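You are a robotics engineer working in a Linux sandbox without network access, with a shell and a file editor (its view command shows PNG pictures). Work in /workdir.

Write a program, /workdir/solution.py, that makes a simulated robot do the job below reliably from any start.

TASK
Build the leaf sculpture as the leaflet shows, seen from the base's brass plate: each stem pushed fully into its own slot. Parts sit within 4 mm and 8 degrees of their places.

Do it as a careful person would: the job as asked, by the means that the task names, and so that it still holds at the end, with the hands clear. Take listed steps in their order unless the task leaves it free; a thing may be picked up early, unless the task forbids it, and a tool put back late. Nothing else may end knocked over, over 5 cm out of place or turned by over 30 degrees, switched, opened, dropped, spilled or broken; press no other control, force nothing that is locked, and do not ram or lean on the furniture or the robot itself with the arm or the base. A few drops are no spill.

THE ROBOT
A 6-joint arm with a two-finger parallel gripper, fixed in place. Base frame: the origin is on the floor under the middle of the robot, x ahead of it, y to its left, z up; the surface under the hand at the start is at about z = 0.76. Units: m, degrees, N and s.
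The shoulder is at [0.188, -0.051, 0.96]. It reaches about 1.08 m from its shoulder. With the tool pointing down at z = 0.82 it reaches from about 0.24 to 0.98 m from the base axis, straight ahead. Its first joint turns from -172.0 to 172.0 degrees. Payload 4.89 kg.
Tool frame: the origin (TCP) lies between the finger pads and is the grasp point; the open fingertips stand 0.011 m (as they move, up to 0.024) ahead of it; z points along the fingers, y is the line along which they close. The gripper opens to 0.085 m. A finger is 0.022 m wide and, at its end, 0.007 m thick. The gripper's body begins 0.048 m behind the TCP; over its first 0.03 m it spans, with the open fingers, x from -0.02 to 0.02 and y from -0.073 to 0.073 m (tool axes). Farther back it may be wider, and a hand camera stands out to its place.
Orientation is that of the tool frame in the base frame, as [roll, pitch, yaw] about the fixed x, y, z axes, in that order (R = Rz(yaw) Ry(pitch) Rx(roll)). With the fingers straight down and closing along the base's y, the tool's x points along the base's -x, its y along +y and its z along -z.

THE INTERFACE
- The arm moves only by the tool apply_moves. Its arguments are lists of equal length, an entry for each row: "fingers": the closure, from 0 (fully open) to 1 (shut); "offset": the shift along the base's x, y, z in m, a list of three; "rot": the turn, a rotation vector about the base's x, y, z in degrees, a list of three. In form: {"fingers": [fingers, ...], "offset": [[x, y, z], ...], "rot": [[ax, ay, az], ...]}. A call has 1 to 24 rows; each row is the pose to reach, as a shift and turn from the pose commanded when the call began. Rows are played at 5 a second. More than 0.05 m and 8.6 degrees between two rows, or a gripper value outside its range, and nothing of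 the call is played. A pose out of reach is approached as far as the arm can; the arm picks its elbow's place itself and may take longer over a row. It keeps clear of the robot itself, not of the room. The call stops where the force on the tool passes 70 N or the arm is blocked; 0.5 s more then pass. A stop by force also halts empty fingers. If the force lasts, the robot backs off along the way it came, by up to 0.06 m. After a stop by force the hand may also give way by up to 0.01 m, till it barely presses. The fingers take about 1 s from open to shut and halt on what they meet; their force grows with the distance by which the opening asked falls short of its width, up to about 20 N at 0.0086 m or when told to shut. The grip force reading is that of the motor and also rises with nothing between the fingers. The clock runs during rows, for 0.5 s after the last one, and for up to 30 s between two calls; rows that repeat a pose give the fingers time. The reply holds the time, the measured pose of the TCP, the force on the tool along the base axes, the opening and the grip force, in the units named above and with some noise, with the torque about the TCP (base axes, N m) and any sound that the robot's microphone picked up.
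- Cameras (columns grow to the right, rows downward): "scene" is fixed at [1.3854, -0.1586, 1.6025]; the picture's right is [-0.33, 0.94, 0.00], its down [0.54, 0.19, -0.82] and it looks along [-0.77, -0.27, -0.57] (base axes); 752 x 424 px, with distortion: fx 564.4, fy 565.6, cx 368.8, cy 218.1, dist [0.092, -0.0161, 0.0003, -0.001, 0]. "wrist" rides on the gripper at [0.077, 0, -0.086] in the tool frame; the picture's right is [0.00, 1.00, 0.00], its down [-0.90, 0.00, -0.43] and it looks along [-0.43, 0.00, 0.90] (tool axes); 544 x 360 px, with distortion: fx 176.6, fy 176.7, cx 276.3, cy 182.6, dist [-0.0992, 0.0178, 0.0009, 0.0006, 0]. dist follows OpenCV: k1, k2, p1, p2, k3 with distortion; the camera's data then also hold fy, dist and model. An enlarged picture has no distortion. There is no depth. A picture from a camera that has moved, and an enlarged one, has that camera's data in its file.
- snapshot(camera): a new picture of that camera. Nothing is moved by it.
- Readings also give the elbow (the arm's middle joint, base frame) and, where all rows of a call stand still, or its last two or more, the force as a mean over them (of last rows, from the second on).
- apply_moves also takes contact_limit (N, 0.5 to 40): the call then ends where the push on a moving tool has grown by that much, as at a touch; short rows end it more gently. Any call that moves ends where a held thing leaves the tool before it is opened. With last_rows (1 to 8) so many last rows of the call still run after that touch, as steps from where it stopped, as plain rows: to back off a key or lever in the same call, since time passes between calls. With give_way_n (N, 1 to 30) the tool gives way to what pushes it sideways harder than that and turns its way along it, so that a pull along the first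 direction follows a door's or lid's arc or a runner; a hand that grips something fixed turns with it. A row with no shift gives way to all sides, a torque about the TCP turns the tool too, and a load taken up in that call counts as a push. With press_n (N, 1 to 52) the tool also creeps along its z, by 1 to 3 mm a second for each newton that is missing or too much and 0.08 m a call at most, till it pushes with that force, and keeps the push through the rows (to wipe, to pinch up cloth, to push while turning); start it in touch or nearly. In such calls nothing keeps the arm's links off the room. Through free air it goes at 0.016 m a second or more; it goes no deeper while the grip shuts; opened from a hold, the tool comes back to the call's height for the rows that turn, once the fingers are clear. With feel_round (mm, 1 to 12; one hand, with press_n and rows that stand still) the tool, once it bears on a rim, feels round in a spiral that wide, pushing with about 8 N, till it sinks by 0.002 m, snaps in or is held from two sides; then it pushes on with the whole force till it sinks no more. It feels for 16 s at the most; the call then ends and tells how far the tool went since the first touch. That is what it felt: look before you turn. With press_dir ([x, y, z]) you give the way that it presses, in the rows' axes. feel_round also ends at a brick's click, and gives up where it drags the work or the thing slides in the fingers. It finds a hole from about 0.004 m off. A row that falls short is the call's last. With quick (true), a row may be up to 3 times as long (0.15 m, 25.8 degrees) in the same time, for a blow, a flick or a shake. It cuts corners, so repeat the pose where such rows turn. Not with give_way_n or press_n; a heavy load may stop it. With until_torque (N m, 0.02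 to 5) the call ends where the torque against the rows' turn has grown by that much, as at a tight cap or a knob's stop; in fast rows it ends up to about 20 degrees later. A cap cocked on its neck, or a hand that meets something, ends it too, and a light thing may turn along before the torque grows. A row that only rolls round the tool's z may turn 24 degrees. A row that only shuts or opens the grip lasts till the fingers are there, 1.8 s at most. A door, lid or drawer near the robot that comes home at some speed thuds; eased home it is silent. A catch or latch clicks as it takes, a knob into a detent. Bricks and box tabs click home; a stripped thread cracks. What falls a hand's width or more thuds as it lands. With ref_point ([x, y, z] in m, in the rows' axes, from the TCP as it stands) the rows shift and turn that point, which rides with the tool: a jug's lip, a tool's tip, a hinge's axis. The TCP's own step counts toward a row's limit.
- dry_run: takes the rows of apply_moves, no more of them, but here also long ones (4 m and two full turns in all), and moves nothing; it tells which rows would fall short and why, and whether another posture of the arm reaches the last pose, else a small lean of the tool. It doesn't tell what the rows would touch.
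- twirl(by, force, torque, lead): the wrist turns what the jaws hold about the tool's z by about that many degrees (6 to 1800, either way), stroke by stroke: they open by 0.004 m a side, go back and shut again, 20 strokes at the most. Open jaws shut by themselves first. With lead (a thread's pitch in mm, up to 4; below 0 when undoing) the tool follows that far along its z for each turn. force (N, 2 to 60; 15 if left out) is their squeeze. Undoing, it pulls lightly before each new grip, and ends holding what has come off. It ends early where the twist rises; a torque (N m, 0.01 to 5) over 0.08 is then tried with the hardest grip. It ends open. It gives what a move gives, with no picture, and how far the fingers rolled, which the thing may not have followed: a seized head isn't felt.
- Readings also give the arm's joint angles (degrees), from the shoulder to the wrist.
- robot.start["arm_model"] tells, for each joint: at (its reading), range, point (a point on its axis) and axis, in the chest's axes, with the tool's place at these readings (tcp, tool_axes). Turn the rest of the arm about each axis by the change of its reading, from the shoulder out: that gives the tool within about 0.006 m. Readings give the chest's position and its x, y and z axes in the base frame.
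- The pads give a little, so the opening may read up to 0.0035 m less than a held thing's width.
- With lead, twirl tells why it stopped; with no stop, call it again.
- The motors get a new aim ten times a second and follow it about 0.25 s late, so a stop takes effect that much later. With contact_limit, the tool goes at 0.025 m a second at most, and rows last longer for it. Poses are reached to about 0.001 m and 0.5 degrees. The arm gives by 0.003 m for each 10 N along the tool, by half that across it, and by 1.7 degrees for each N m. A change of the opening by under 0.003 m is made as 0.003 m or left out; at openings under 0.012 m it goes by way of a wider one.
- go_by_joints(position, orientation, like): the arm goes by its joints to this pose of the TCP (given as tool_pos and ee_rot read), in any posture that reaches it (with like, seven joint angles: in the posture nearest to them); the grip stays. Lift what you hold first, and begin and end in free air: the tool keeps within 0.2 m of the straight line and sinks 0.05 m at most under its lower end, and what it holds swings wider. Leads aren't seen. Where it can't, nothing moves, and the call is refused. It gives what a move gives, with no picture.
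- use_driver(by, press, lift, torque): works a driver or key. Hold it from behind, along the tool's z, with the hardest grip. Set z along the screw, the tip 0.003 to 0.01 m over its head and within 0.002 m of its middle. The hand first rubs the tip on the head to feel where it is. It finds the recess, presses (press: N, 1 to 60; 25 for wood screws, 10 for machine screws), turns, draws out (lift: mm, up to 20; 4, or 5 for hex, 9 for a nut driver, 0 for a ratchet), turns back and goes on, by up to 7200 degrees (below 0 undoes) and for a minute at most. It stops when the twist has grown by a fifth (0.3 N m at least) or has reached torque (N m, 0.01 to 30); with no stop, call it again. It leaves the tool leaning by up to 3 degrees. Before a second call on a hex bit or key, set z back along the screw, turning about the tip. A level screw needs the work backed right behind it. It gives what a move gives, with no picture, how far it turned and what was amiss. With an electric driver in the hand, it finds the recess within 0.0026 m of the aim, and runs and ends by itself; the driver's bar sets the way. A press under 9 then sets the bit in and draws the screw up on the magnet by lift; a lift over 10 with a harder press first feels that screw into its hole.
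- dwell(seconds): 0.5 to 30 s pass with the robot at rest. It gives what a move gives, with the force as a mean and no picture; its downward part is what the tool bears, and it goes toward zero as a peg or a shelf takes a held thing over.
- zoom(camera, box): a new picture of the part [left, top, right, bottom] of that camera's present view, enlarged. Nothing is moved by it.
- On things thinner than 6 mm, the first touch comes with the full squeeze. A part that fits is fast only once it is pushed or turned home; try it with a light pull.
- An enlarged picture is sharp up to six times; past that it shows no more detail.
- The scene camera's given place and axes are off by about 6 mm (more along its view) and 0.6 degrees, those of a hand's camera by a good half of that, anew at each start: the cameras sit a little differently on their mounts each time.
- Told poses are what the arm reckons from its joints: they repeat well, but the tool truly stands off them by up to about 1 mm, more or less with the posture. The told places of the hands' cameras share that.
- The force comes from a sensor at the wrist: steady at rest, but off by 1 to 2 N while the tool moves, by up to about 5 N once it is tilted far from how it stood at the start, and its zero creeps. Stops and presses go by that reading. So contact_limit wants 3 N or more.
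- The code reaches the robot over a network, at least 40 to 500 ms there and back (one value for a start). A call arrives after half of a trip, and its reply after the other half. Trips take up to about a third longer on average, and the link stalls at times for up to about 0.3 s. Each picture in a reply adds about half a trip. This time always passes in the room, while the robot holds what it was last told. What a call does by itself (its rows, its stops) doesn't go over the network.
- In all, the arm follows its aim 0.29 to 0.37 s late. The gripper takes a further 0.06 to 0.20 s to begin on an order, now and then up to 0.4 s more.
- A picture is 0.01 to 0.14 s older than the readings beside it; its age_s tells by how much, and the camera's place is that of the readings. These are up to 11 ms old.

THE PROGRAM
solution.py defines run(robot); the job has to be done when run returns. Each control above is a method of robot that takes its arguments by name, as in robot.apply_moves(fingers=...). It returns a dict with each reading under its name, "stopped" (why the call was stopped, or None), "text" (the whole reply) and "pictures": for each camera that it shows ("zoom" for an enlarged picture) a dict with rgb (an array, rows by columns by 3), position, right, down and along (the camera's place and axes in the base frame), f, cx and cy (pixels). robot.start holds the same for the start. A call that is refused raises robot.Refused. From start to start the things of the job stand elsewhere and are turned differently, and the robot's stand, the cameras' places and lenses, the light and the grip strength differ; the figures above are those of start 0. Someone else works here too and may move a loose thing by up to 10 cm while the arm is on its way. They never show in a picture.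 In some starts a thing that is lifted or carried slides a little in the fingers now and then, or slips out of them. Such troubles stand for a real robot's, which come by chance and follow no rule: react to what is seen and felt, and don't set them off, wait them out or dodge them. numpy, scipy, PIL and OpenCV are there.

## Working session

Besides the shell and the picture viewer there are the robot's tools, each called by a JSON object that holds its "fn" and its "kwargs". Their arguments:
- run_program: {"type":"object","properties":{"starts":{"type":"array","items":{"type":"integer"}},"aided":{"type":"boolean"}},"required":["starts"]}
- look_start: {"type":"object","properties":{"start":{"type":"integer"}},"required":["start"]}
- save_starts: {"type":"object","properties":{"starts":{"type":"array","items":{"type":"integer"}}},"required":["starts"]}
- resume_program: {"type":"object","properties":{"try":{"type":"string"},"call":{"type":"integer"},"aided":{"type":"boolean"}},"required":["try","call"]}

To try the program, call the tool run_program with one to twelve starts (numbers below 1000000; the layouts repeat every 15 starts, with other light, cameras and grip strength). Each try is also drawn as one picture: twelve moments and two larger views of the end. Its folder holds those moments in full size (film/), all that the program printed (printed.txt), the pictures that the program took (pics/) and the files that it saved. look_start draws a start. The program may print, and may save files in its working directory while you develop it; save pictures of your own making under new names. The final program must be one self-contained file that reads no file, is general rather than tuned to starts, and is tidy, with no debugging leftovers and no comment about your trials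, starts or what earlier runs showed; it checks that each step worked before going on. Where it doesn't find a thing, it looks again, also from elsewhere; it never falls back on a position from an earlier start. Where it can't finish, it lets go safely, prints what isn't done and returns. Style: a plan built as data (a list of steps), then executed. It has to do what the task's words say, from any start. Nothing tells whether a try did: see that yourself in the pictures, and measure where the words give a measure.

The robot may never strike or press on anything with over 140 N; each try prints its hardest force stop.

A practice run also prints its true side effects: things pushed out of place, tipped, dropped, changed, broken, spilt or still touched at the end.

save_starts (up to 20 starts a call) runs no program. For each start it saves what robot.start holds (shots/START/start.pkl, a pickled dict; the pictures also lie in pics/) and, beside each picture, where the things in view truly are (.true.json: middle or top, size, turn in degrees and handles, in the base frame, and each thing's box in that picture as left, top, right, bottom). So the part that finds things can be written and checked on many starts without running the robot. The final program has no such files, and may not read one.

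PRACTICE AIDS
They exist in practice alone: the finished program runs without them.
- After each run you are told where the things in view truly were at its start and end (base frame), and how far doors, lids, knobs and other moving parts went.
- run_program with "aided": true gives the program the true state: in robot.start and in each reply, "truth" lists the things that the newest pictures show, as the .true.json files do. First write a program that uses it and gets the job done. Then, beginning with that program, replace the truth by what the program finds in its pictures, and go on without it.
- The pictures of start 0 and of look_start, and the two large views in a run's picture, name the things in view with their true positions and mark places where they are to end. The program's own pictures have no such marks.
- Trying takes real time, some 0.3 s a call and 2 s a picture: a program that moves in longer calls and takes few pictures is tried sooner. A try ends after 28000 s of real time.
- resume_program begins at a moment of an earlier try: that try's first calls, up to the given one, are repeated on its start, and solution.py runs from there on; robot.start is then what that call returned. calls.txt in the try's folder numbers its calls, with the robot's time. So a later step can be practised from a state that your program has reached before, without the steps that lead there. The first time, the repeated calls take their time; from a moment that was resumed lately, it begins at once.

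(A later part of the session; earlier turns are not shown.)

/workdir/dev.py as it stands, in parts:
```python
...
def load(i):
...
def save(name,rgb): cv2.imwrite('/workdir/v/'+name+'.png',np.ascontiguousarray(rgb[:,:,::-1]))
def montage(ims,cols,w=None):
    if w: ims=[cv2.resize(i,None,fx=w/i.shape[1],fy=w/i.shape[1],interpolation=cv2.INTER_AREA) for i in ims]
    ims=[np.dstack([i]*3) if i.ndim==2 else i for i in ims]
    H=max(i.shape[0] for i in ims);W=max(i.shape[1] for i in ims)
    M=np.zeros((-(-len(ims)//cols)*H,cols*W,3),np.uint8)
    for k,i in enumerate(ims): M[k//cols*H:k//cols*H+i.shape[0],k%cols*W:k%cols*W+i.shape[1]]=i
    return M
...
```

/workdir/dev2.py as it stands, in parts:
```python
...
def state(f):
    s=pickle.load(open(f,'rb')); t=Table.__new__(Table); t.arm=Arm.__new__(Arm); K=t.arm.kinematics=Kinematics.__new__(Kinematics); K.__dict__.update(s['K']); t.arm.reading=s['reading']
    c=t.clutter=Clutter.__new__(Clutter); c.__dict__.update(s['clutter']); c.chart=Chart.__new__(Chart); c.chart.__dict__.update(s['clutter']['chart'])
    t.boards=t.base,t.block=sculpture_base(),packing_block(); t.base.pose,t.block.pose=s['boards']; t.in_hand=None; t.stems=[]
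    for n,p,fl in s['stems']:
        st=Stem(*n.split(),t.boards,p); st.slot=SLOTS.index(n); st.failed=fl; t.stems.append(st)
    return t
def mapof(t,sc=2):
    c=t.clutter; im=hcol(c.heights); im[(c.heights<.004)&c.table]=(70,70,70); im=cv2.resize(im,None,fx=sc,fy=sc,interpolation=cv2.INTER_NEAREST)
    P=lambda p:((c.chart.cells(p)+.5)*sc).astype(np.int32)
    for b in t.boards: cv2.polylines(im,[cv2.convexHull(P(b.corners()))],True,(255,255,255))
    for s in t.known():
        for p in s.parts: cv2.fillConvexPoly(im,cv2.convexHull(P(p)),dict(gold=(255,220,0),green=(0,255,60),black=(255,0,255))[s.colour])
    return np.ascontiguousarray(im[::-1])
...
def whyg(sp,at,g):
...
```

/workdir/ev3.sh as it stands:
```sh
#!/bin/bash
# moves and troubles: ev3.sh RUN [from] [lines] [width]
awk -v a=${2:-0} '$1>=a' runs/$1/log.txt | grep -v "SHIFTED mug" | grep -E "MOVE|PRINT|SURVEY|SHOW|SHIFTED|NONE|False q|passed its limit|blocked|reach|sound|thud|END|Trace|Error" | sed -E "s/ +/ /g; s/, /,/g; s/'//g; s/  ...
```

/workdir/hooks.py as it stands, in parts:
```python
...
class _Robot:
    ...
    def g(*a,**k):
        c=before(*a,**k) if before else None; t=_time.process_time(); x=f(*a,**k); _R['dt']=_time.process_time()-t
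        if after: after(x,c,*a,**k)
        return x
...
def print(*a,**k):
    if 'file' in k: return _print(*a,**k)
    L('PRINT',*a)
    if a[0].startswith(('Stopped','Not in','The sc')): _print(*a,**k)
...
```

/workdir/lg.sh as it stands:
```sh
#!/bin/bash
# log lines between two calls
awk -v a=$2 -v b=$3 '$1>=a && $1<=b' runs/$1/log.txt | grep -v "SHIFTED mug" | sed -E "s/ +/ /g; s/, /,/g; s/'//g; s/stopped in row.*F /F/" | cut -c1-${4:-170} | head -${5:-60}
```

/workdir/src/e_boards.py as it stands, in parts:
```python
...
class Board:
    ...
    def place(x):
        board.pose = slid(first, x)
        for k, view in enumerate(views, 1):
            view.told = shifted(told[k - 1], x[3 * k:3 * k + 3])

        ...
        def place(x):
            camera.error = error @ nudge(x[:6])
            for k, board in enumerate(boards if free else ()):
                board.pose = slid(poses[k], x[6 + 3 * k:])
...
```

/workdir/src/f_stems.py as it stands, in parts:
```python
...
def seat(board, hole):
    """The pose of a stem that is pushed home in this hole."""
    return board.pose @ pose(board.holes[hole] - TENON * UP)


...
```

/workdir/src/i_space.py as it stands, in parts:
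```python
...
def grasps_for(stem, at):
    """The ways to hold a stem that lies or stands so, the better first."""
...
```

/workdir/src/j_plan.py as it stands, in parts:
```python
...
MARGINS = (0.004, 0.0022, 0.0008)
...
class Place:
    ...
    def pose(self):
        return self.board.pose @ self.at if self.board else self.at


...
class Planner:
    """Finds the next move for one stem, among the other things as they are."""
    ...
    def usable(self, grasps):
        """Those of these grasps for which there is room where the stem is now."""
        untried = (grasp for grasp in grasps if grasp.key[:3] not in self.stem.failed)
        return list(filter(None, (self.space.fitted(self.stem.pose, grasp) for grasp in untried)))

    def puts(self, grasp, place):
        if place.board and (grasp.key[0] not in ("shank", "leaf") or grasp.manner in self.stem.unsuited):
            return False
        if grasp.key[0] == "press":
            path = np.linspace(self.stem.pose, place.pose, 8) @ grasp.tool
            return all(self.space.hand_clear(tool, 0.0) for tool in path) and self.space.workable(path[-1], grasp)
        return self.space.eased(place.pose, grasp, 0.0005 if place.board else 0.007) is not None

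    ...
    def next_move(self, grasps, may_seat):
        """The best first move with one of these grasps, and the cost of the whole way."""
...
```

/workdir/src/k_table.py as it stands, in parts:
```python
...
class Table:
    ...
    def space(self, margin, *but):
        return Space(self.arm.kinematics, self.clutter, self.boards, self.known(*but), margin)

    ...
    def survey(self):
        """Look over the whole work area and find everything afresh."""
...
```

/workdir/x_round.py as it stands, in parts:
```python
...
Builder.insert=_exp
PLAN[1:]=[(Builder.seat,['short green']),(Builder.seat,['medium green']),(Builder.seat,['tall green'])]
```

```bash
cd /workdir; export OMP_NUM_THREADS=1 OPENBLAS_NUM_THREADS=1; cat dev.py | head -30; cat > t_loop.py <<'EOF'
exec(open('dev2.py').read())
t=state('runs/027_start79/s0455_survey.pkl')
for s in t.stems:
    if s.name!='tall green': s.pose=seat(t.base,s.slot)
    else: tg=s
tg.unsuited={('shank',55,1)}
for f in ('0827','0848'):
    tg.pose=pickle.load(open(f'runs/027_start79/f{f}_rest.pkl','rb'))['after']
    print(f,np.round(tg.pose,3))
    for margin in MARGINS:
        P=Planner(t.space(margin,tg),t.clutter,tg)
        gs=P.usable(grasps_for(tg,tg.pose))
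        ok=[g for g in gs if any(P.puts(g,p) for p in P.slot)]
        print(margin,len(gs),'direct',[(g.key,round(g.cost,1)) for g in ok[:6]])
        allg=[g for g in grasps_for(tg,tg.pose) if any(P.puts(g,p) for p in P.slot)]
        print('  suited',[(g.key,round(g.cost,1),whyg(P.space,tg.pose,g)) for g in allg[:12]])
        c,m=P.next_move(gs,True); print('  ',c,m and (m.grasp.key,m.place.board,np.round(m.place.pose,2).tolist()))
EOF
python t_loop.py
```

```text
import glob,pickle,time,sys,os
exec(''.join(open(f).read() for f in sorted(glob.glob('/workdir/src/[a-y]*.py'))))
def load(i):
    f=glob.glob(f'/workdir/runs/01[34]_start{i+15}/data.pkl')[0]
    d=pickle.load(open(f,'rb')); st=d['start']
    d['cams']={k:Camera(k,st['pictures'][k]) for k in('scene','wrist')}
    d['T']={t['name']:t for t in st['truth']}
    d['views']=[]
    for s in d['shots']:
        v=View(d['cams'][s['cam']],s['pics']); v.tag=s['tag']; v.tool=s['tool']; v.opening=s['opening']; d['views'].append(v)
    return d
def save(name,rgb): cv2.imwrite('/workdir/v/'+name+'.png',np.ascontiguousarray(rgb[:,:,::-1]))
def montage(ims,cols,w=None):
    if w: ims=[cv2.resize(i,None,fx=w/i.shape[1],fy=w/i.shape[1],interpolation=cv2.INTER_AREA) for i in ims]
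    ims=[np.dstack([i]*3) if i.ndim==2 else i for i in ims]
    H=max(i.shape[0] for i in ims);W=max(i.shape[1] for i in ims)
    M=np.zeros((-(-len(ims)//cols)*H,cols*W,3),np.uint8)
    for k,i in enumerate(ims): M[k//cols*H:k//cols*H+i.shape[0],k%cols*W:k%cols*W+i.shape[1]]=i
    return M
def loadc(i):
    d=load(i); c=pickle.load(open(f'/workdir/v/cal{i}.pkl','rb'))
    for k in('wrist','scene'): d['cams'][k].error=c[k]
    d['base'],d['block']=sculpture_base(),packing_block(); d['base'].pose=c['base']; d['block'].pose=c['block']
    for v in d['views']:
        if v.camera.name=='wrist':
            P=finger_parts(v.opening)[:3]; v.clear=v.clear&1-v.cover([apply(v.tool,p*[1,s,1]) for p in P for s in(1,-1)],.002); v.framed=v.clear
    d['S']=[v for v in d['views'] if v.tag=='survey']
    for c in d['cams'].values(): c.table_colour=np.median(np.vstack([v.rgb[v.clear>0][::11] for v in d['S'] if v.camera is c]),0).astype(np.float32)
    return d
def draw(im,view,thing,col=(255,0,255),sc=1):
0827 [[-0.497  0.015 -0.868  0.233]
 [ 0.868  0.012 -0.497 -0.516]
 [ 0.003 -1.    -0.019  0.766]
 [ 0.     0.     0.     1.   ]]
0.004 152 direct []
  suited [(('shank', 5, 2, 45, -1), np.float64(1.1), 'OK'), (('shank', 3, 2, 55, -1), np.float64(1.2), 'body0'), (('shank', 3, 2, 55, -1), np.float64(1.2), 'body0'), (('shank', 4, 2, 55, -1), np.float64(1.3), 'body0'), (('shank', 5, 2, 55, -1), np.float64(1.3), 'body0'), (('shank', 3, 2, 55, -1), np.float64(1.4), 'body0'), (('shank', 3, 2, 55, -1), np.float64(1.4), 'body0'), (('shank', 4, 2, 55, -1), np.float64(1.4), 'body0'), (('shank', 4, 2, 55, -1), np.float64(1.5), 'body0'), (('shank', 3, 2, 65, 1), np.float64(1.5), 'rise'), (('shank', 5, 2, 55, -1), np.float64(1.6), 'body0'), (('shank', 4, 2, 65, 1), np.float64(1.6), 'rise')]
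   3.116666666666667 (('shank', 3, 2, 45, 1), None, [[-0.87, 0.01, -0.5, 0.18], [0.5, 0.02, -0.87, -0.5], [0.0, -1.0, -0.03, 0.77], [0.0, 0.0, 0.0, 1.0]])
0.0022 153 direct []
  suited [(('shank', 5, 2, 45, 1), np.float64(1.0), 'rise'), (('shank', 5, 2, 45, -1), np.float64(1.1), 'OK'), (('shank', 3, 2, 55, -1), np.float64(1.2), 'body0'), (('shank', 3, 2, 55, -1), np.float64(1.2), 'body0'), (('shank', 5, 2, 45, 1), np.float64(1.3), 'rise'), (('shank', 4, 2, 55, -1), np.float64(1.3), 'body0'), (('shank', 5, 2, 55, -1), np.float64(1.3), 'body0'), (('shank', 3, 2, 55, -1), np.float64(1.4), 'body0'), (('shank', 3, 2, 55, -1), np.float64(1.4), 'body0'), (('shank', 4, 2, 55, -1), np.float64(1.4), 'body0'), (('shank', 4, 2, 55, -1), np.float64(1.5), 'body0'), (('shank', 3, 2, 65, 1), np.float64(1.5), 'rise')]
   3.166666666666667 (('shank', 3, 2, 45, 1), None, [[-0.87, 0.01, -0.5, 0.18], [0.5, 0.02, -0.87, -0.5], [0.0, -1.0, -0.03, 0.77], [0.0, 0.0, 0.0, 1.0]])
0.0008 174 direct []
  suited [(('shank', 5, 2, 45, 1), np.float64(0.2), 'OK'), (('shank', 5, 2, 45, 1), np.float64(0.4), 'OK'), (('shank', 5, 2, 45, 1), np.float64(1.0), 'rise'), (('shank', 5, 2, 45, -1), np.float64(1.1), 'OK'), (('shank', 4, 2, 45, 1), np.float64(1.2), 'rise'), (('shank', 3, 2, 55, -1), np.float64(1.2), 'body0'), (('shank', 3, 2, 55, -1), np.float64(1.2), 'body0'), (('shank', 4, 2, 35, 1), np.float64(1.2), 'rise'), (('shank', 5, 2, 45, 1), np.float64(1.3), 'rise'), (('shank', 4, 2, 55, -1), np.float64(1.3), 'body0'), (('shank', 5, 2, 35, 1), np.float64(1.3), 'rise'), (('shank', 5, 2, 45, -1), np.float64(1.3), 'OK')]
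   2.216666666666667 (('shank', 3, 2, 45, 1), None, [[-0.5, 0.02, -0.87, 0.29], [0.87, 0.01, -0.5, -0.49], [0.0, -1.0, -0.03, 0.77], [0.0, 0.0, 0.0, 1.0]])
0848 [[-0.869  0.013 -0.495  0.178]
 [ 0.495  0.016 -0.869 -0.5  ]
 [-0.004 -1.    -0.02   0.767]
 [ 0.     0.     0.     1.   ]]
0.004 169 direct []
  suited [(('shank', 5, 2, 45, -1), np.float64(1.1), 'reach0.045'), (('shank', 3, 2, 55, -1), np.float64(1.2), 'body0'), (('shank', 3, 2, 55, -1), np.float64(1.2), 'body0'), (('shank', 4, 2, 55, -1), np.float64(1.3), 'body0'), (('shank', 5, 2, 55, -1), np.float64(1.3), 'body0'), (('shank', 3, 2, 55, -1), np.float64(1.4), 'body0'), (('shank', 3, 2, 55, -1), np.float64(1.4), 'body0'), (('shank', 4, 2, 55, -1), np.float64(1.4), 'body0'), (('shank', 4, 2, 55, -1), np.float64(1.5), 'body0'), (('shank', 3, 2, 65, 1), np.float64(1.5), 'rise'), (('shank', 5, 2, 55, -1), np.float64(1.6), 'body0'), (('shank', 4, 2, 65, 1), np.float64(1.6), 'rise')]
   3.116666666666667 (('shank', 3, 2, 45, 1), None, [[-0.5, 0.02, -0.87, 0.23], [0.87, 0.01, -0.5, -0.51], [0.0, -1.0, -0.03, 0.77], [0.0, 0.0, 0.0, 1.0]])
0.0022 188 direct []
  suited [(('shank', 5, 2, 45, 1), np.float64(1.0), 'rise'), (('shank', 5, 2, 45, -1), np.float64(1.1), 'OK'), (('shank', 3, 2, 55, -1), np.float64(1.2), 'body0'), (('shank', 3, 2, 55, -1), np.float64(1.2), 'body0'), (('shank', 5, 2, 45, 1), np.float64(1.3), 'rise'), (('shank', 4, 2, 55, -1), np.float64(1.3), 'body0'), (('shank', 5, 2, 55, -1), np.float64(1.3), 'body0'), (('shank', 3, 2, 55, -1), np.float64(1.4), 'body0'), (('shank', 3, 2, 55, -1), np.float64(1.4), 'body0'), (('shank', 4, 2, 55, -1), np.float64(1.4), 'body0'), (('shank', 4, 2, 55, -1), np.float64(1.5), 'body0'), (('shank', 3, 2, 65, 1), np.float64(1.5), 'rise')]
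   3.116666666666667 (('shank', 3, 2, 45, 1), None, [[-0.5, 0.02, -0.87, 0.23], [0.87, 0.01, -0.5, -0.51], [0.0, -1.0, -0.03, 0.77], [0.0, 0.0, 0.0, 1.0]])
0.0008 222 direct [(('shank', 5, 2, 45, 1), np.float64(0.4)), (('shank', 5, 2, 45, -1), np.float64(1.3))]
  suited [(('shank', 5, 2, 45, 1), np.float64(0.2), 'OK'), (('shank', 5, 2, 45, 1), np.float64(0.4), 'OK'), (('shank', 5, 2, 45, 1), np.float64(1.0), 'rise'), (('shank', 5, 2, 45, -1), np.float64(1.1), 'OK'), (('shank', 4, 2, 45, 1), np.float64(1.2), 'rise'), (('shank', 3, 2, 55, -1), np.float64(1.2), 'body0'), (('shank', 3, 2, 55, -1), np.float64(1.2), 'body0'), (('shank', 4, 2, 35, 1), np.float64(1.2), 'rise'), (('shank', 5, 2, 45, 1), np.float64(1.3), 'rise'), (('shank', 4, 2, 55, -1), np.float64(1.3), 'body0'), (('shank', 5, 2, 35, 1), np.float64(1.3), 'rise'), (('shank', 5, 2, 45, -1), np.float64(1.3), 'OK')]
   0.42805555555555597 (('shank', 5, 2, 45, 1), <__main__.Board object at 0x7fed50489400>, [[-1.0, -0.1, 0.0, 0.23], [0.1, -1.0, 0.0, -0.41], [0.0, 0.0, 1.0, 0.78], [0.0, 0.0, 0.0, 1.0]])
```

```bash
cd /workdir; ./lg.sh 027_start79 478 488 200; ./lg.sh 027_start79 506 515 200; ./lg.sh 027_start79 640 654 200;  ./lg.sh 027_start79 757 765 200; sed -n '483,489p;511,515p' runs/027_start79/calls.txt | cut -c1-220
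```

```text
 479 699.2 fit medium black rest True q0.83/0.83 n1 views [0.88,0.39] foot [-0.7,0.5,0.3] rot [0.4,0.0,1.5] err[0.7,-0.3,-0.6] tilt 92/92
 481 704.5 stop F[-0.8,-0.3,-0.2] w 0.0189
 481 704.5 feel True short of far [0.2,-0.1,2.0] low z -0.3 F [-0.8,-0.3,-0.2]
 483 707.5 grip 0.0 -> 0.0059 37.1
 486 709.4 fit medium black held True q0.87/0.87 n2 views [0.7,0.57] foot [-0.2,0.6,-0.6] rot [0.3,0.0,-0.7] err[0.1,0.0,-0.7] tilt 92/92
 487 713.4 stop F[-1.0,0.3,-1.0] w 0.0
 487 713.4 heard: thud
 487 713.4 PRINT medium black stem: the stem slipped out of the fingers
 487 713.4 SEARCH [0.415,-0.518,0.891]
 507 758.9 fit medium black rest True q0.86/0.86 n1 views [0.84,0.0] foot [-0.2,-0.4,1.1] rot [0.3,0.0,-0.4] err[1.2,0.1,0.3] tilt 92/92
 509 764.3 feel False short of far [0.1,0.2,1.0] low z -0.1 F [-1.4,0.0,2.5]
 510 766.1 grip 0.0 -> 0.0059 37.6
 513 768.0 fit medium black held True q0.80/0.80 n2 views [0.72,0.0] foot [-0.3,0.3,-0.5] rot [0.1,0.1,-2.9] err[0.7,-0.3,0.0] tilt 92/92
 514 771.0 stop F[-1.2,-0.4,-0.5] w 0.0
 514 771.0 heard: thud
 514 771.0 PRINT medium black stem: the stem slipped out of the fingers
 514 771.0 SEARCH [0.392,-0.541,0.859]
 640 1003.1 fit tall gold rest True q0.78/0.78 n1 views [0.75,0.83] foot [-0.6,2.7,1.7] rot [0.6,0.0,-6.2] err[-1.0,-0.9,-1.7] tilt 91/92
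 642 1009.0 stop F[-1.0,1.3,1.0] w 0.0178
 642 1009.0 feel True short of far [-0.1,-0.2,4.7] low z -0.5 F [-1.0,1.3,1.0]
 644 1011.9 grip 0.0 -> 0.0059 37.4
 648 1013.7 fit tall gold held True q0.75/0.76 n2 views [0.68,0.8] foot [-0.3,-1.7,-1.2] rot [-1.3,-0.3,4.4] err[0.3,-0.5,-1.9] tilt 92/92
 648 1013.7 PRINT tall gold stem: held so,it leaves no room for the hand
 652 1016.1 fit tall gold held True q0.84/0.84 n2 views [0.79,0.82] foot [-0.1,-1.6,-1.2] rot [-0.8,-0.2,4.4] err[0.3,-0.3,-1.1] tilt 92/92
 653 1020.8 stop F[-1.3,0.8,0.7] w 0.0
 653 1020.8 PRINT tall gold stem: the stem slipped out of the fingers
 653 1020.8 SEARCH [0.329,-0.565,0.826]
 758 1220.3 stop F[-0.4,0.7,1.6] w 0.0178
 758 1220.3 feel True short of far [0.1,0.8,1.0] low z -0.4 F [-0.4,0.7,1.6]
 760 1223.2 grip 0.0 -> 0.0059 37.2
 763 1225.0 fit tall green held True q0.90/0.90 n2 views [0.73,0.87] foot [0.1,-0.2,-0.0] rot [0.1,-0.1,0.5] err[0.0,-0.2,0.8] tilt 91/92
 764 1227.6 stop F[0.1,1.1,1.3] w 0.0
 764 1227.6 PRINT tall green stem: the stem slipped out of the fingers
 764 1227.6 SEARCH [0.132,-0.573,0.811]
483 707.5 s apply_moves
484 709.4 s apply_moves
485 709.5 s zoom
486 709.7 s zoom
487 713.4 s apply_moves
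488 716.3 s apply_moves
489 717.5 s apply_moves
511 768.0 s apply_moves
512 768.1 s zoom
513 768.3 s zoom
514 771.0 s apply_moves
515 774.2 s apply_moves
```

```bash
cd /workdir; export OMP_NUM_THREADS=1 OPENBLAS_NUM_THREADS=1; cat > t_x.py <<'EOF'
exec(open('dev2.py').read())
ims=[]
for f in ['runs/027_start79/s0097_survey.pkl',sorted(glob.glob('runs/027_start83/s*survey.pkl'))[0],sorted(glob.glob('runs/027_start81/s*survey.pkl'))[0],sorted(glob.glob('runs/027_start93/s*survey.pkl'))[0]]:
    t=state(f); ims.append(mapof(t,1)); print(f,t.clutter.chart.corner,t.clutter.chart.step,t.clutter.chart.size,t.base.pose[:2,3],t.block.pose[:2,3],t.arm.kinematics.origin)
save('a',montage(ims,2,600))
EOF
python t_x.py; cat src/g_map.py
```

```text
runs/027_start79/s0097_survey.pkl [-0.22916613 -0.88242281] 0.004 (342, 226) [ 0.2695599 -0.406872 ] [ 0.68544008 -0.4322095 ] [0.0601 0.     0.96  ]
runs/027_start83/s0097_survey.pkl [-0.19481165 -0.9331712 ] 0.004 (333, 226) [ 0.27579479 -0.39759617] [ 0.68704253 -0.48304768] [ 6.01e-02 -1.00e-04  9.60e-01]
runs/027_start81/s0098_survey.pkl [-0.22925849 -0.94727022] 0.004 (329, 229) [ 0.29136966 -0.54991142] [ 0.63493205 -0.48204182] [6.01e-02 1.00e-04 9.60e-01]
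runs/027_start93/s0098_survey.pkl [-0.11488783 -0.39174616] 0.004 (257, 357) [0.39784832 0.17343425] [0.38224923 0.58459097] [0.0598 0.     0.9601]
# ---------------------------------------------------------------------------
# The table and whatever else stands on it
# ---------------------------------------------------------------------------

class DepthMap:
    """The depths seen in two views, of which the second was taken a little farther to the right."""

    def __init__(self, one, other):
        baseline = other.pose[:3, 3] - one.pose[:3, 3]
        ahead = one.pose[:3, 2] - unit(baseline) * (unit(baseline) @ one.pose[:3, 2])
        self.view = copy.copy(one)
        self.view.told = pose(one.pose[:3, 3], axes(ahead, baseline)) @ inverse(one.camera.error)
        self.view.f, self.view.centre, self.view.size = one.f * 0.75, one.centre * 0.75, tuple(
            int(k * 0.75) for k in one.size)
        greys, seen = [], []
        for view in (one, other):
            warp = self.view.lens @ self.view.pose[:3, :3].T @ view.pose[:3, :3] @ np.linalg.inv(view.lens)
            grey = (np.sqrt(cv2.GaussianBlur(view.rgb, (0, 0), 0.7).mean(2)) * 15.9).astype(np.uint8)
            greys.append(np.pad(cv2.warpPerspective(grey, warp, self.view.size), ((0, 0), (96, 0))))
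            seen.append(cv2.erode(cv2.warpPerspective(view.clear, warp, self.view.size), np.ones((7, 7))))
        matcher = cv2.StereoSGBM_create(minDisparity=0, numDisparities=96, blockSize=7, P1=300, P2=3000,
                                        disp12MaxDiff=1, uniquenessRatio=12, speckleWindowSize=300,
                                        speckleRange=1, preFilterCap=31)
        shift = matcher.compute(*greys)[:, 96:].astype(np.float32) / 16
        rows, columns = np.indices(shift.shape)
        partner = np.clip(columns - shift.round().astype(int), 0, shift.shape[1] - 1)
        shift *= (shift > 2) * seen[0] * seen[1][rows, partner] * (partner > 0)
        shift = cv2.dilate(shift, np.ones((5, 5)))
        self.view.clear = (shift > 0).astype(np.uint8)
        self.depths = self.view.f * np.linalg.norm(baseline) / np.maximum(shift, 1e-3)

    def gaps(self, points):
        """How far behind each point the surface seen through it lies; nan where none was seen."""
        pixels, depths = self.view.project(points)
        seen = self.view.shows(pixels)
        columns, rows = pixels.round().astype(int).T * seen
        return np.where(seen, self.depths[rows, columns] - depths, np.nan)


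class Clutter:
    """Where the table is, and the heights of all on it but the stems and the boards.

    Space is free where a view shows bare wood through it or a depth map shows something behind it.
    The views cut off the tops of tall things, so these are all taken to be at least of a full height.
    """

    STEP, HEIGHT, TALL, FULL_HEIGHT = 0.004, 0.36, 0.13, 0.28

    def __init__(self, views, depth_maps, boards, stems, area):
        self.chart = chart = Chart(area, 0.0, self.STEP)
        self.table = self.find_table(depth_maps, boards)
        images = []
        for view in views:
            known = view.cover([part for stem in stems for part in stem.parts], 0.003)
            bare = cv2.medianBlur(shades(view, boards)["bare"], 5)
            images.append(np.dstack([bare, 255 - bare]) * (view.clear & (1 - known))[..., None])
        heights = np.arange(1.5, self.HEIGHT / self.STEP, dtype=np.float32) * self.STEP
        free, strange = np.moveaxis(list(layers(views, images, boards, chart, TABLE + heights)), 3, 0)
        solid = (free < 130 + strange // 6) & (strange > 400)
        cubes = np.argwhere(solid)
        points = np.column_stack([chart.places(cubes[:, :0:-1]), TABLE + heights[cubes[:, 0]]])
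        gaps = np.array([depth_map.gaps(points) for depth_map in depth_maps])
        surface = np.zeros_like(solid)
        surface[tuple(cubes.T)] = (abs(gaps) < 0.01).sum(0) > 1
        solid[tuple(cubes.T)] = (gaps > 0.015).sum(0) <= (abs(gaps) < 0.015).sum(0) // 2
        aloft = solid[heights > self.TALL].sum(0) > 3
        borne = np.cumsum(~solid, axis=0) <= 4
        solid = ndimage.binary_opening(solid & (borne | surface), np.ones((1, 3, 3)))
        labels = ndimage.label(solid)[0]
        solid &= np.isin(labels, np.unique(labels[:4, ndimage.binary_dilation(self.table, iterations=8)]))
        self.heights = (solid * (heights + self.STEP / 2)[:, None, None]).max(0)
        tall = ndimage.binary_propagation(self.heights > self.TALL, mask=aloft & (self.heights > 0.06))
        tall = cv2.morphologyEx(np.float32(self.FULL_HEIGHT) * tall, cv2.MORPH_CLOSE, np.ones((9, 9)))
        self.heights = np.maximum(self.heights, tall)
        self.heights *= ndimage.binary_dilation(self.table, iterations=15)

    def find_table(self, depth_maps, boards):
        cells = np.indices(self.chart.size[::-1]).reshape(2, -1).T[:, ::-1]
        gaps = np.array([m.gaps(np.insert(self.chart.places(cells), 2, TABLE, axis=1)) for m in depth_maps])
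        level = ((gaps < 0.04).sum(0) > (gaps > 0.1).sum(0)).reshape(self.chart.size[::-1]).astype(np.uint8)
        for step, width in ((cv2.MORPH_CLOSE, 7), (cv2.MORPH_OPEN, 25)):
            level = cv2.morphologyEx(level, step, np.ones((width, width)))
        for board in boards:
            cv2.fillConvexPoly(level, cv2.convexHull(self.chart.cells(board.corners()).astype(np.int32)), 1)
        return ndimage.binary_fill_holes(level)
```

View /workdir/v/a.png

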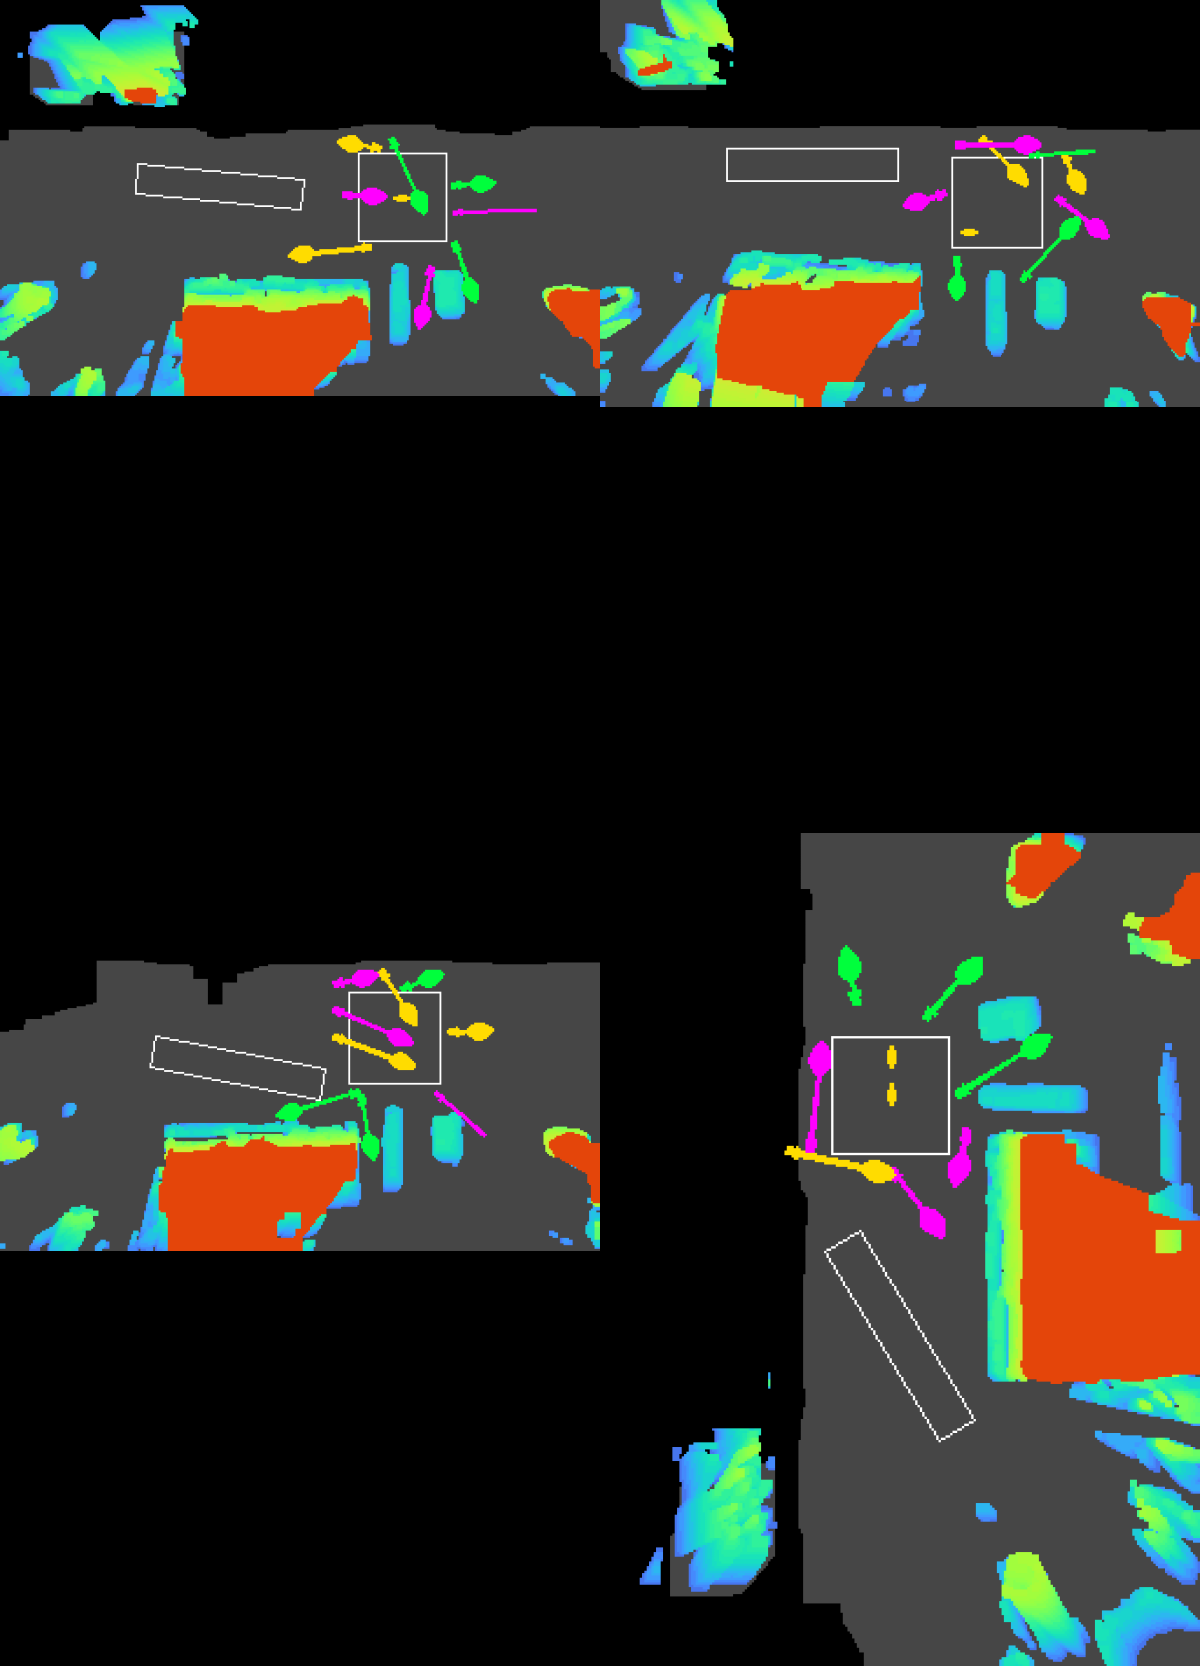

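```bash
cd /workdir; ./ev3.sh 027_start83 0 40 170; grep -n "floor\|side eff" runs/027_start83/printed.txt | head
```

```text
 0 0.0 SURVEY
 97 55.5 MOVE short black (shank,1,2,55,1) G m 0.004 -> SLOT [0.276,-0.386,0.776]
 113 121.1 fit short black held False q0.28/0.52 n84 views [0.15,0.01] err[-0.3,3.6,-1.9] tilt 1/1
 113 121.1 SHOW
 114 125.7 PRINT short black stem: the stem slipped out of the fingers
 115 128.8 heard: thud
 131 147.7 short black NONE 
 131 147.7 MOVE medium green (shank,2,1,0,1) G m 0.004 -> lay [0.517,-0.493,0.767]
 139 178.1 PRINT medium green stem: the held thing left the tool
 154 195.6 short black NONE 
 154 195.6 MOVE short gold (shank,1,2,-35,1) m 0.004 -> lay [0.442,-0.518,0.768]
 173 249.0 MOVE short gold (shank,1,2,45,1) m 0.004 -> SLOT [0.436,-0.385,0.776]
 183 263.6 fit short gold held False q0.25/0.46 n84 views [0.0,0.0] err[0.9,0.7,-0.4] tilt 94/93
 197 284.5 fit short gold held False q0.47/0.65 n84 views [0.0,0.74] err[1.0,-2.0,-0.7] tilt 1/0
 201 291.4 MOVE tall gold (shank,4,2,45,1) m 0.004 -> lay [0.331,-0.513,0.767]
 222 331.3 fit tall gold rest False q0.27/0.27 n1 views [0.14,0.06] err[-5.8,0.8,-0.5] tilt 92/92
 238 351.8 short black NONE 
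 238 351.8 MOVE short green (shank,1,2,-35,1) m 0.004 -> lay [0.07,-0.49,0.768]
 246 382.3 SHIFTED short green leaf stem [3.0,-1.0,0.0] yaw -180.0 -180.0 since 245
 258 415.6 MOVE short green (collar,1,2,0,1) G m 0.0008 -> lay [0.016,-0.493,0.768]
 263 423.1 out of reach,approached as far as the arm can: row 2 (row 2: the arm would meet the robots body; short by 0.008 m and 0.0 degrees)
 263 423.1 PRINT short green stem: the arm cant reach there
 281 449.3 short black NONE 
 281 449.3 MOVE short green (shank,1,0,45,1) m 0.004 -> hole [0.622,-0.418,0.768]
 286 473.0 MOVE short green (shank,1,0,55,1) G m 0.004 -> hole [0.622,-0.418,0.768]
 302 504.2 fit short green held False q0.52/0.60 n84 views [0.02,0.8] err[-0.0,-2.8,-1.0] tilt 1/1
 302 504.2 SHOW
 314 518.9 fit short green held False q0.54/0.63 n84 views [0.02,0.82] err[-0.9,-3.4,-1.7] tilt 0/0
 422 639.8 MOVE short green (leaf,3,1,90,1) m 0.004 -> SLOT [0.155,-0.411,0.776]
 448 675.1 NO MOVE [short black]
 448 675.1 SURVEY
 537 719.3 short black NONE 
 537 719.3 NO MOVE [short black]
 537 719.3 SURVEY
 627 793.8 short black NONE 
 627 793.8 NO MOVE [short black]
 627 793.8 SURVEY
 717 865.4 short black NONE 
 717 865.4 NO MOVE [short black]
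 717 865.4 PRINT Stopped: no way was found to seat the rest
```

```bash
cd /workdir; python mj.py 560 2 027_start83:0113 027_start83:0302 027_start83:0314 027_start83:0197 2>&1 | tail -2; cat mj.py; ./lg.sh 027_start83 104 115 200; ./lg.sh 027_start83 294 345 170 40
```

```text
import sys,cv2,numpy as np,glob
# mj.py width cols run:call ...
w=int(sys.argv[1]); cols=int(sys.argv[2]); ims=[]
for a in sys.argv[3:]:
    r,c=a.split(':'); d=sorted(glob.glob(f'/workdir/runs/*start{r}'))[-1] if '_' not in r else '/workdir/runs/'+r
    for f in sorted(glob.glob(f'{d}/d{int(c):04d}_*.jpg')):
        i=cv2.imread(f); s=min(w/i.shape[1],w*.36/i.shape[0]); i=cv2.resize(i,None,fx=s,fy=s,interpolation=cv2.INTER_AREA); cv2.putText(i,a,(3,16),0,.6,(0,255,255),2); ims.append(i)
H=max(i.shape[0] for i in ims);W=max(i.shape[1] for i in ims)
M=np.zeros((-(-len(ims)//cols)*H,cols*W,3),np.uint8)
for k,i in enumerate(ims): M[k//cols*H:k//cols*H+i.shape[0],k%cols*W:k%cols*W+i.shape[1]]=i
cv2.imwrite('/workdir/v/a.png',M)
 105 107.8 grip 0.0 -> 0.0061 28.5
 108 109.5 fit short black held True q0.48/0.48 n84 views [0.12,0.74] foot [-0.8,-1.2,0.9] rot [0.4,-0.4,-3.9] err[-0.4,-2.4,-0.1] tilt 92/93
 113 121.1 reg 0.95 moved [0.2,1.1] views [[0.0,-0.9,-1.3],[-0.1,0.7,-0.3]] err[2.0,0.5] yaw -179.8/-180.0
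 113 121.1 fit short black held False q0.28/0.52 n84 views [0.15,0.01] foot [0.0,0.0,0.0] rot [0.0,0.0,0.0] err[-0.3,3.6,-1.9] tilt 1/1
 113 121.1 SHOW
 114 125.7 stop F[-0.1,-0.1,2.0] w 0.0
 114 125.7 PRINT short black stem: the stem slipped out of the fingers
 114 125.7 SEARCH [0.413,-0.425,0.876]
 115 128.8 heard: thud
 296 486.2 fit short green held True q0.53/0.53 n84 views [0.15,0.8] foot [0.3,0.9,0.5] rot [0.8,0.3,1.1] err[-1.0,-2.5,-2.3] tilt 94/93
 302 504.2 reg 0.72 moved [-0.4,-0.7] views [[0.3,0.8,-1.2],[-0.1,-0.6,0.5]] err[1.7,-1.7] yaw -180.0/-180.0
 302 504.2 fit short green held False q0.52/0.60 n84 views [0.02,0.8] foot [0.2,0.2,-1.9] rot [-0.1,0.5,0.8] err[-0.0,-2.8,-1.0] tilt 1/1
 302 504.2 SHOW
 305 511.1 fit short green held True q0.55/0.59 n2 views [0.03,0.73] foot [0.3,0.2,-1.4] rot [0.2,0.1,-3.0] err[2.0,-0.8,0.5] tilt 1/1
 310 517.0 reg 0.79 moved [-0.4,-0.5] views [[0.4,1.0,-1.0],[-0.3,-0.8,0.7]] err[1.4,-2.2] yaw -180.0/-180.0
 310 517.0 fit short green held True q0.66/0.66 n2 views [0.22,0.83] foot [-1.1,-0.7,-0.7] rot [-0.2,0.5,3.5] err[-1.0,-3.6,-1.2] tilt 0/0
 314 518.9 reg 0.76 moved [0.0,0.1] views [[0.4,0.7,-1.1],[-0.4,-0.8,0.7]] err[1.4,-2.1] yaw -180.0/-180.0
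 314 518.9 fit short green held False q0.54/0.63 n84 views [0.02,0.82] foot [-0.6,-0.4,-0.6] rot [0.0,0.4,3.7] err[-0.9,-3.4,-1.7] tilt 0/0
 316 526.1 feel False short of far [-0.0,-0.4,1.6] low z 43.0 F [-0.7,0.0,2.3]
 317 527.3 stop F[0.5,-0.1,-1.2] w 0.0061
 317 527.3 feel True short of far [0.1,-0.5,19.9] low z 42.3 F [0.5,-0.1,-1.2]
 320 527.3 reg 0.61 moved [0.6,0.9] views [[-0.0,0.1,-0.2],[-0.1,-0.3,0.2]] err[1.9,-1.2] yaw -180.0/-180.0
 320 527.3 fit short green held True q0.54/0.54 n84 views [0.01,0.8] foot [-0.3,0.2,1.5] rot [0.7,-0.3,3.2] err[-0.8,-3.6,-2.5] tilt 1/1
 325 533.3 reg 0.62 moved [0.2,0.1] views [[-0.1,0.2,-0.6],[0.0,-0.3,0.1]] err[2.2,-1.1] yaw -180.0/-180.0
 325 533.3 fit short green held True q0.55/0.55 n84 views [0.02,0.82] foot [-0.2,0.3,0.9] rot [0.8,-0.1,3.2] err[-0.6,-3.1,-3.1] tilt 0/0
 327 540.5 feel False short of far [-0.0,0.1,0.3] low z 40.0 F [-0.1,-1.1,2.4]
 328 541.7 stop F[0.1,-0.2,-1.1] w 0.0061
 328 541.7 feel True short of far [-0.1,0.3,18.5] low z 39.2 F [0.1,-0.2,-1.1]
 331 541.7 reg 0.61 moved [0.1,0.1] views [[-0.1,0.2,-0.5],[0.1,-0.2,0.0]] err[2.3,-0.9] yaw -180.0/-180.0
 331 541.7 fit short green held True q0.58/0.58 n2 views [0.02,0.81] foot [-0.4,-0.0,1.6] rot [1.1,0.0,3.4] err[-1.1,-3.3,-3.3] tilt 0/0
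 336 544.6 reg 0.62 moved [-0.1,-0.0] views [[0.0,0.2,-0.4],[-0.0,-0.2,0.1]] err[2.2,-0.9] yaw 180.0/-180.0
 336 544.6 fit short green held True q0.54/0.54 n84 views [0.02,0.82] foot [-0.5,0.9,1.5] rot [1.4,-0.2,3.3] err[-0.1,-3.6,-2.3] tilt 0/0
 338 551.6 feel False short of far [-0.3,-0.2,0.0] low z 39.1 F [0.5,-0.4,-0.5]
 339 552.8 stop F[0.9,-0.5,0.6] w 0.0061
 339 552.8 feel True short of far [-0.3,-0.1,19.0] low z 39.1 F [0.9,-0.5,0.6]
 342 552.8 reg 0.59 moved [0.2,0.2] views [[-0.1,0.0,-0.2],[0.1,-0.1,-0.0]] err[2.4,-0.7] yaw -180.0/-180.0
 342 552.8 fit short green held True q0.56/0.56 n2 views [0.03,0.8] foot [-0.4,0.4,1.5] rot [1.0,-0.1,3.5] err[-0.1,-3.3,-3.3] tilt 1/0
```

View /workdir/v/a.png

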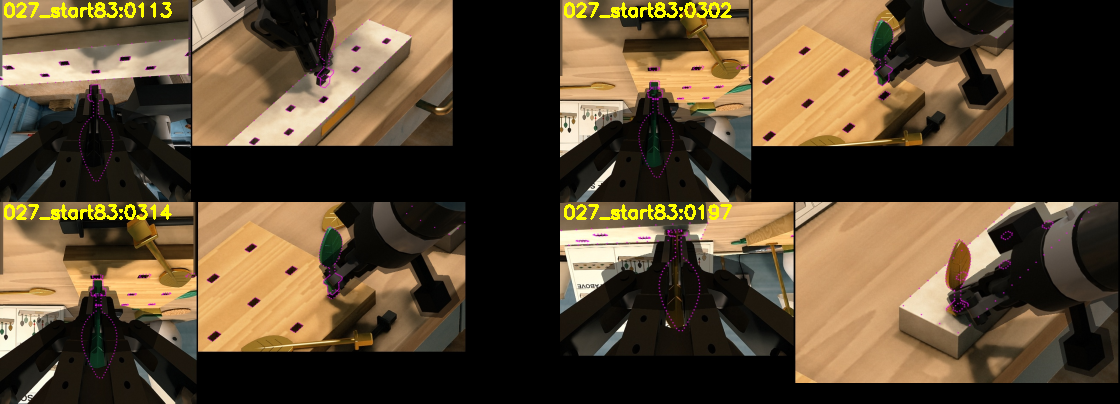

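```bash
cd /workdir; ./lg.sh 027_start83 97 104 170 30; ./lg.sh 027_start83 384 422 170 40; python - <<'EOF'
import cv2,numpy as np,pickle
exec(open('dev2.py').read())
ims=[]
for c in ('0314','0331','0296','0108'):
    d=pickle.load(open(f'runs/027_start83/f{c}_held.pkl','rb')); v=d['views'][0]
    rgb=cv2.imdecode(v['rgb'],1); i=cv2.imread(f'runs/027_start83/d{c}_held.jpg')[:rgb.shape[0],:rgb.shape[1],::-1]
    print(rgb.shape,np.round(v['camera'][1],4).tolist()) if c=='0314' else 0
    g=lambda x:(255*(x/255.)**.6).astype(np.uint8)
    ims+= [np.hstack([g(rgb),g(i)])]
save('a',montage(ims,2,640))
EOF
```

```text
 97 55.5 match 8.9
 97 55.5 match 8.5
 97 55.5 base err[1.8,-0.6] yaw -179.9/-180.0 block err[2.0,-1.0] yaw 180.0/180.0 cpu 33 rss 546
 97 55.5 short gold err[2.0,-1.2,-0.2] tilt 93/93 
 97 55.5 short green err[2.5,-1.4,1.1] tilt 93/93 
 97 55.5 short black err[2.5,-1.0,0.2] tilt 93/93 
 97 55.5 medium gold err[1.8,-1.1,0.9] tilt 90/90 
 97 55.5 medium green err[1.3,-0.9,0.3] tilt 85/85 
 97 55.5 medium black err[2.6,-1.5,-0.1] tilt 92/92 
 97 55.5 tall gold err[2.3,-0.5,0.5] tilt 0/0 
 97 55.5 tall green err[2.2,-1.2,-0.2] tilt 91/92 
 97 55.5 tall black err[1.7,-1.2,-0.4] tilt 91/92 
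 97 55.5 MOVE short black (shank,1,2,55,1) G m 0.004 -> SLOT [0.276,-0.386,0.776] cpu 0.5
 101 99.9 fit short black rest True q0.53/0.53 n1 views [0.28,0.65] foot [-1.2,3.4,1.6] rot [1.1,1.1,6.1] err[1.2,-1.6,-2.4] tilt 92/93
 103 105.2 stop F[0.4,-1.3,2.6] w 0.0182
 103 105.2 feel True short of far [-0.2,0.1,4.8] low z 1.4 F [0.4,-1.3,2.6]
 386 598.8 reg 0.58 moved [0.0,0.1] views [[-0.0,0.1,-0.2],[0.0,-0.1,-0.0]] err[2.3,-0.8] yaw -180.0/-180.0
 386 598.8 fit short green held True q0.56/0.56 n2 views [0.02,0.8] foot [-0.6,0.6,1.6] rot [0.9,-0.0,3.9] err[-0.1,-3.0,-3.2] tilt 1/0
 391 601.5 reg 0.60 moved [0.0,0.0] views [[-0.1,0.1,-0.3],[0.1,-0.1,-0.0]] err[2.4,-0.7] yaw -180.0/-180.0
 391 601.5 fit short green held True q0.52/0.52 n84 views [0.0,0.8] foot [-0.4,0.7,1.4] rot [1.3,-0.2,4.0] err[-0.7,-2.8,-3.3] tilt 1/0
 393 608.9 feel False short of far [-0.5,0.1,0.2] low z 39.4 F [0.0,0.0,-0.5]
 394 610.1 stop F[0.2,-0.3,0.3] w 0.0061
 394 610.1 feel True short of far [-0.3,0.3,18.9] low z 39.1 F [0.2,-0.3,0.3]
 397 610.1 reg 0.60 moved [0.0,-0.1] views [[-0.1,0.1,-0.3],[0.1,-0.1,-0.0]] err[2.4,-0.8] yaw -180.0/-180.0
 397 610.1 fit short green held True q0.57/0.57 n2 views [0.01,0.81] foot [-0.5,0.2,1.1] rot [1.0,0.2,4.5] err[-0.5,-3.5,-3.8] tilt 1/1
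 402 613.1 reg 0.60 moved [-0.1,-0.1] views [[-0.0,0.1,-0.4],[0.0,-0.1,0.0]] err[2.3,-0.9] yaw 180.0/-180.0
 402 613.1 fit short green held True q0.53/0.53 n84 views [0.02,0.81] foot [-0.5,0.6,1.4] rot [1.2,0.0,4.5] err[-0.7,-3.6,-2.6] tilt 0/0
 404 621.1 feel False short of far [-0.4,-0.5,0.4] low z 39.6 F [-0.1,-0.5,-0.9]
 405 622.3 stop F[0.1,-0.1,0.2] w 0.0061
 405 622.3 feel True short of far [0.0,-0.4,18.9] low z 39.0 F [0.1,-0.1,0.2]
 408 622.3 reg 0.58 moved [-0.0,0.0] views [[-0.1,0.1,-0.3],[0.1,-0.1,0.0]] err[2.3,-0.9] yaw -180.0/-180.0
 408 622.3 fit short green held True q0.57/0.57 n2 views [0.02,0.81] foot [-0.4,0.4,1.1] rot [1.1,0.1,5.1] err[-0.9,-3.2,-3.8] tilt 0/1
 413 625.4 reg 0.63 moved [-0.1,-0.2] views [[0.1,0.3,-0.7],[-0.0,-0.2,0.1]] err[2.2,-1.1] yaw -180.0/-180.0
 413 625.4 fit short green held True q0.53/0.53 n84 views [0.02,0.82] foot [-0.6,0.4,1.4] rot [1.2,0.2,4.9] err[-0.9,-3.6,-3.1] tilt 0/1
 415 632.8 feel False short of far [-0.1,-0.1,0.5] low z 39.6 F [0.3,0.0,-0.7]
 416 636.0 feel False short of far [-0.1,-0.0,3.7] low z 23.8 F [-1.1,0.7,6.2]
 418 636.0 reg 0.69 moved [0.5,0.2] views [[-0.1,0.1,-0.6],[0.0,-0.2,0.1]] err[2.6,-0.8] yaw 179.9/180.0
 418 636.0 fit short green held True q0.62/0.62 n2 views [0.04,0.74] foot [-0.2,0.2,0.9] rot [0.9,-0.1,5.3] err[-1.1,-3.4,-3.2] tilt 1/1
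 419 638.1 grip 0.018 -> 0.0179 0.0
 422 639.8 fit short green rest True q0.50/0.50 n1 views [0.1,0.89] foot [0.1,0.4,-1.2] rot [0.7,-0.7,2.2] err[1.2,-2.0,-1.7] tilt 1/0
 422 639.8 MOVE short green (leaf,3,1,90,1) m 0.004 -> SLOT [0.155,-0.411,0.776] cpu 0.2
(567, 553, 3) [[1.0, -0.0009, 0.0098, -0.0018], [0.001, 1.0, -0.0062, 0.0045], [-0.0098, 0.0062, 0.9999, 0.0086], [0.0, 0.0, 0.0, 1.0]]
```

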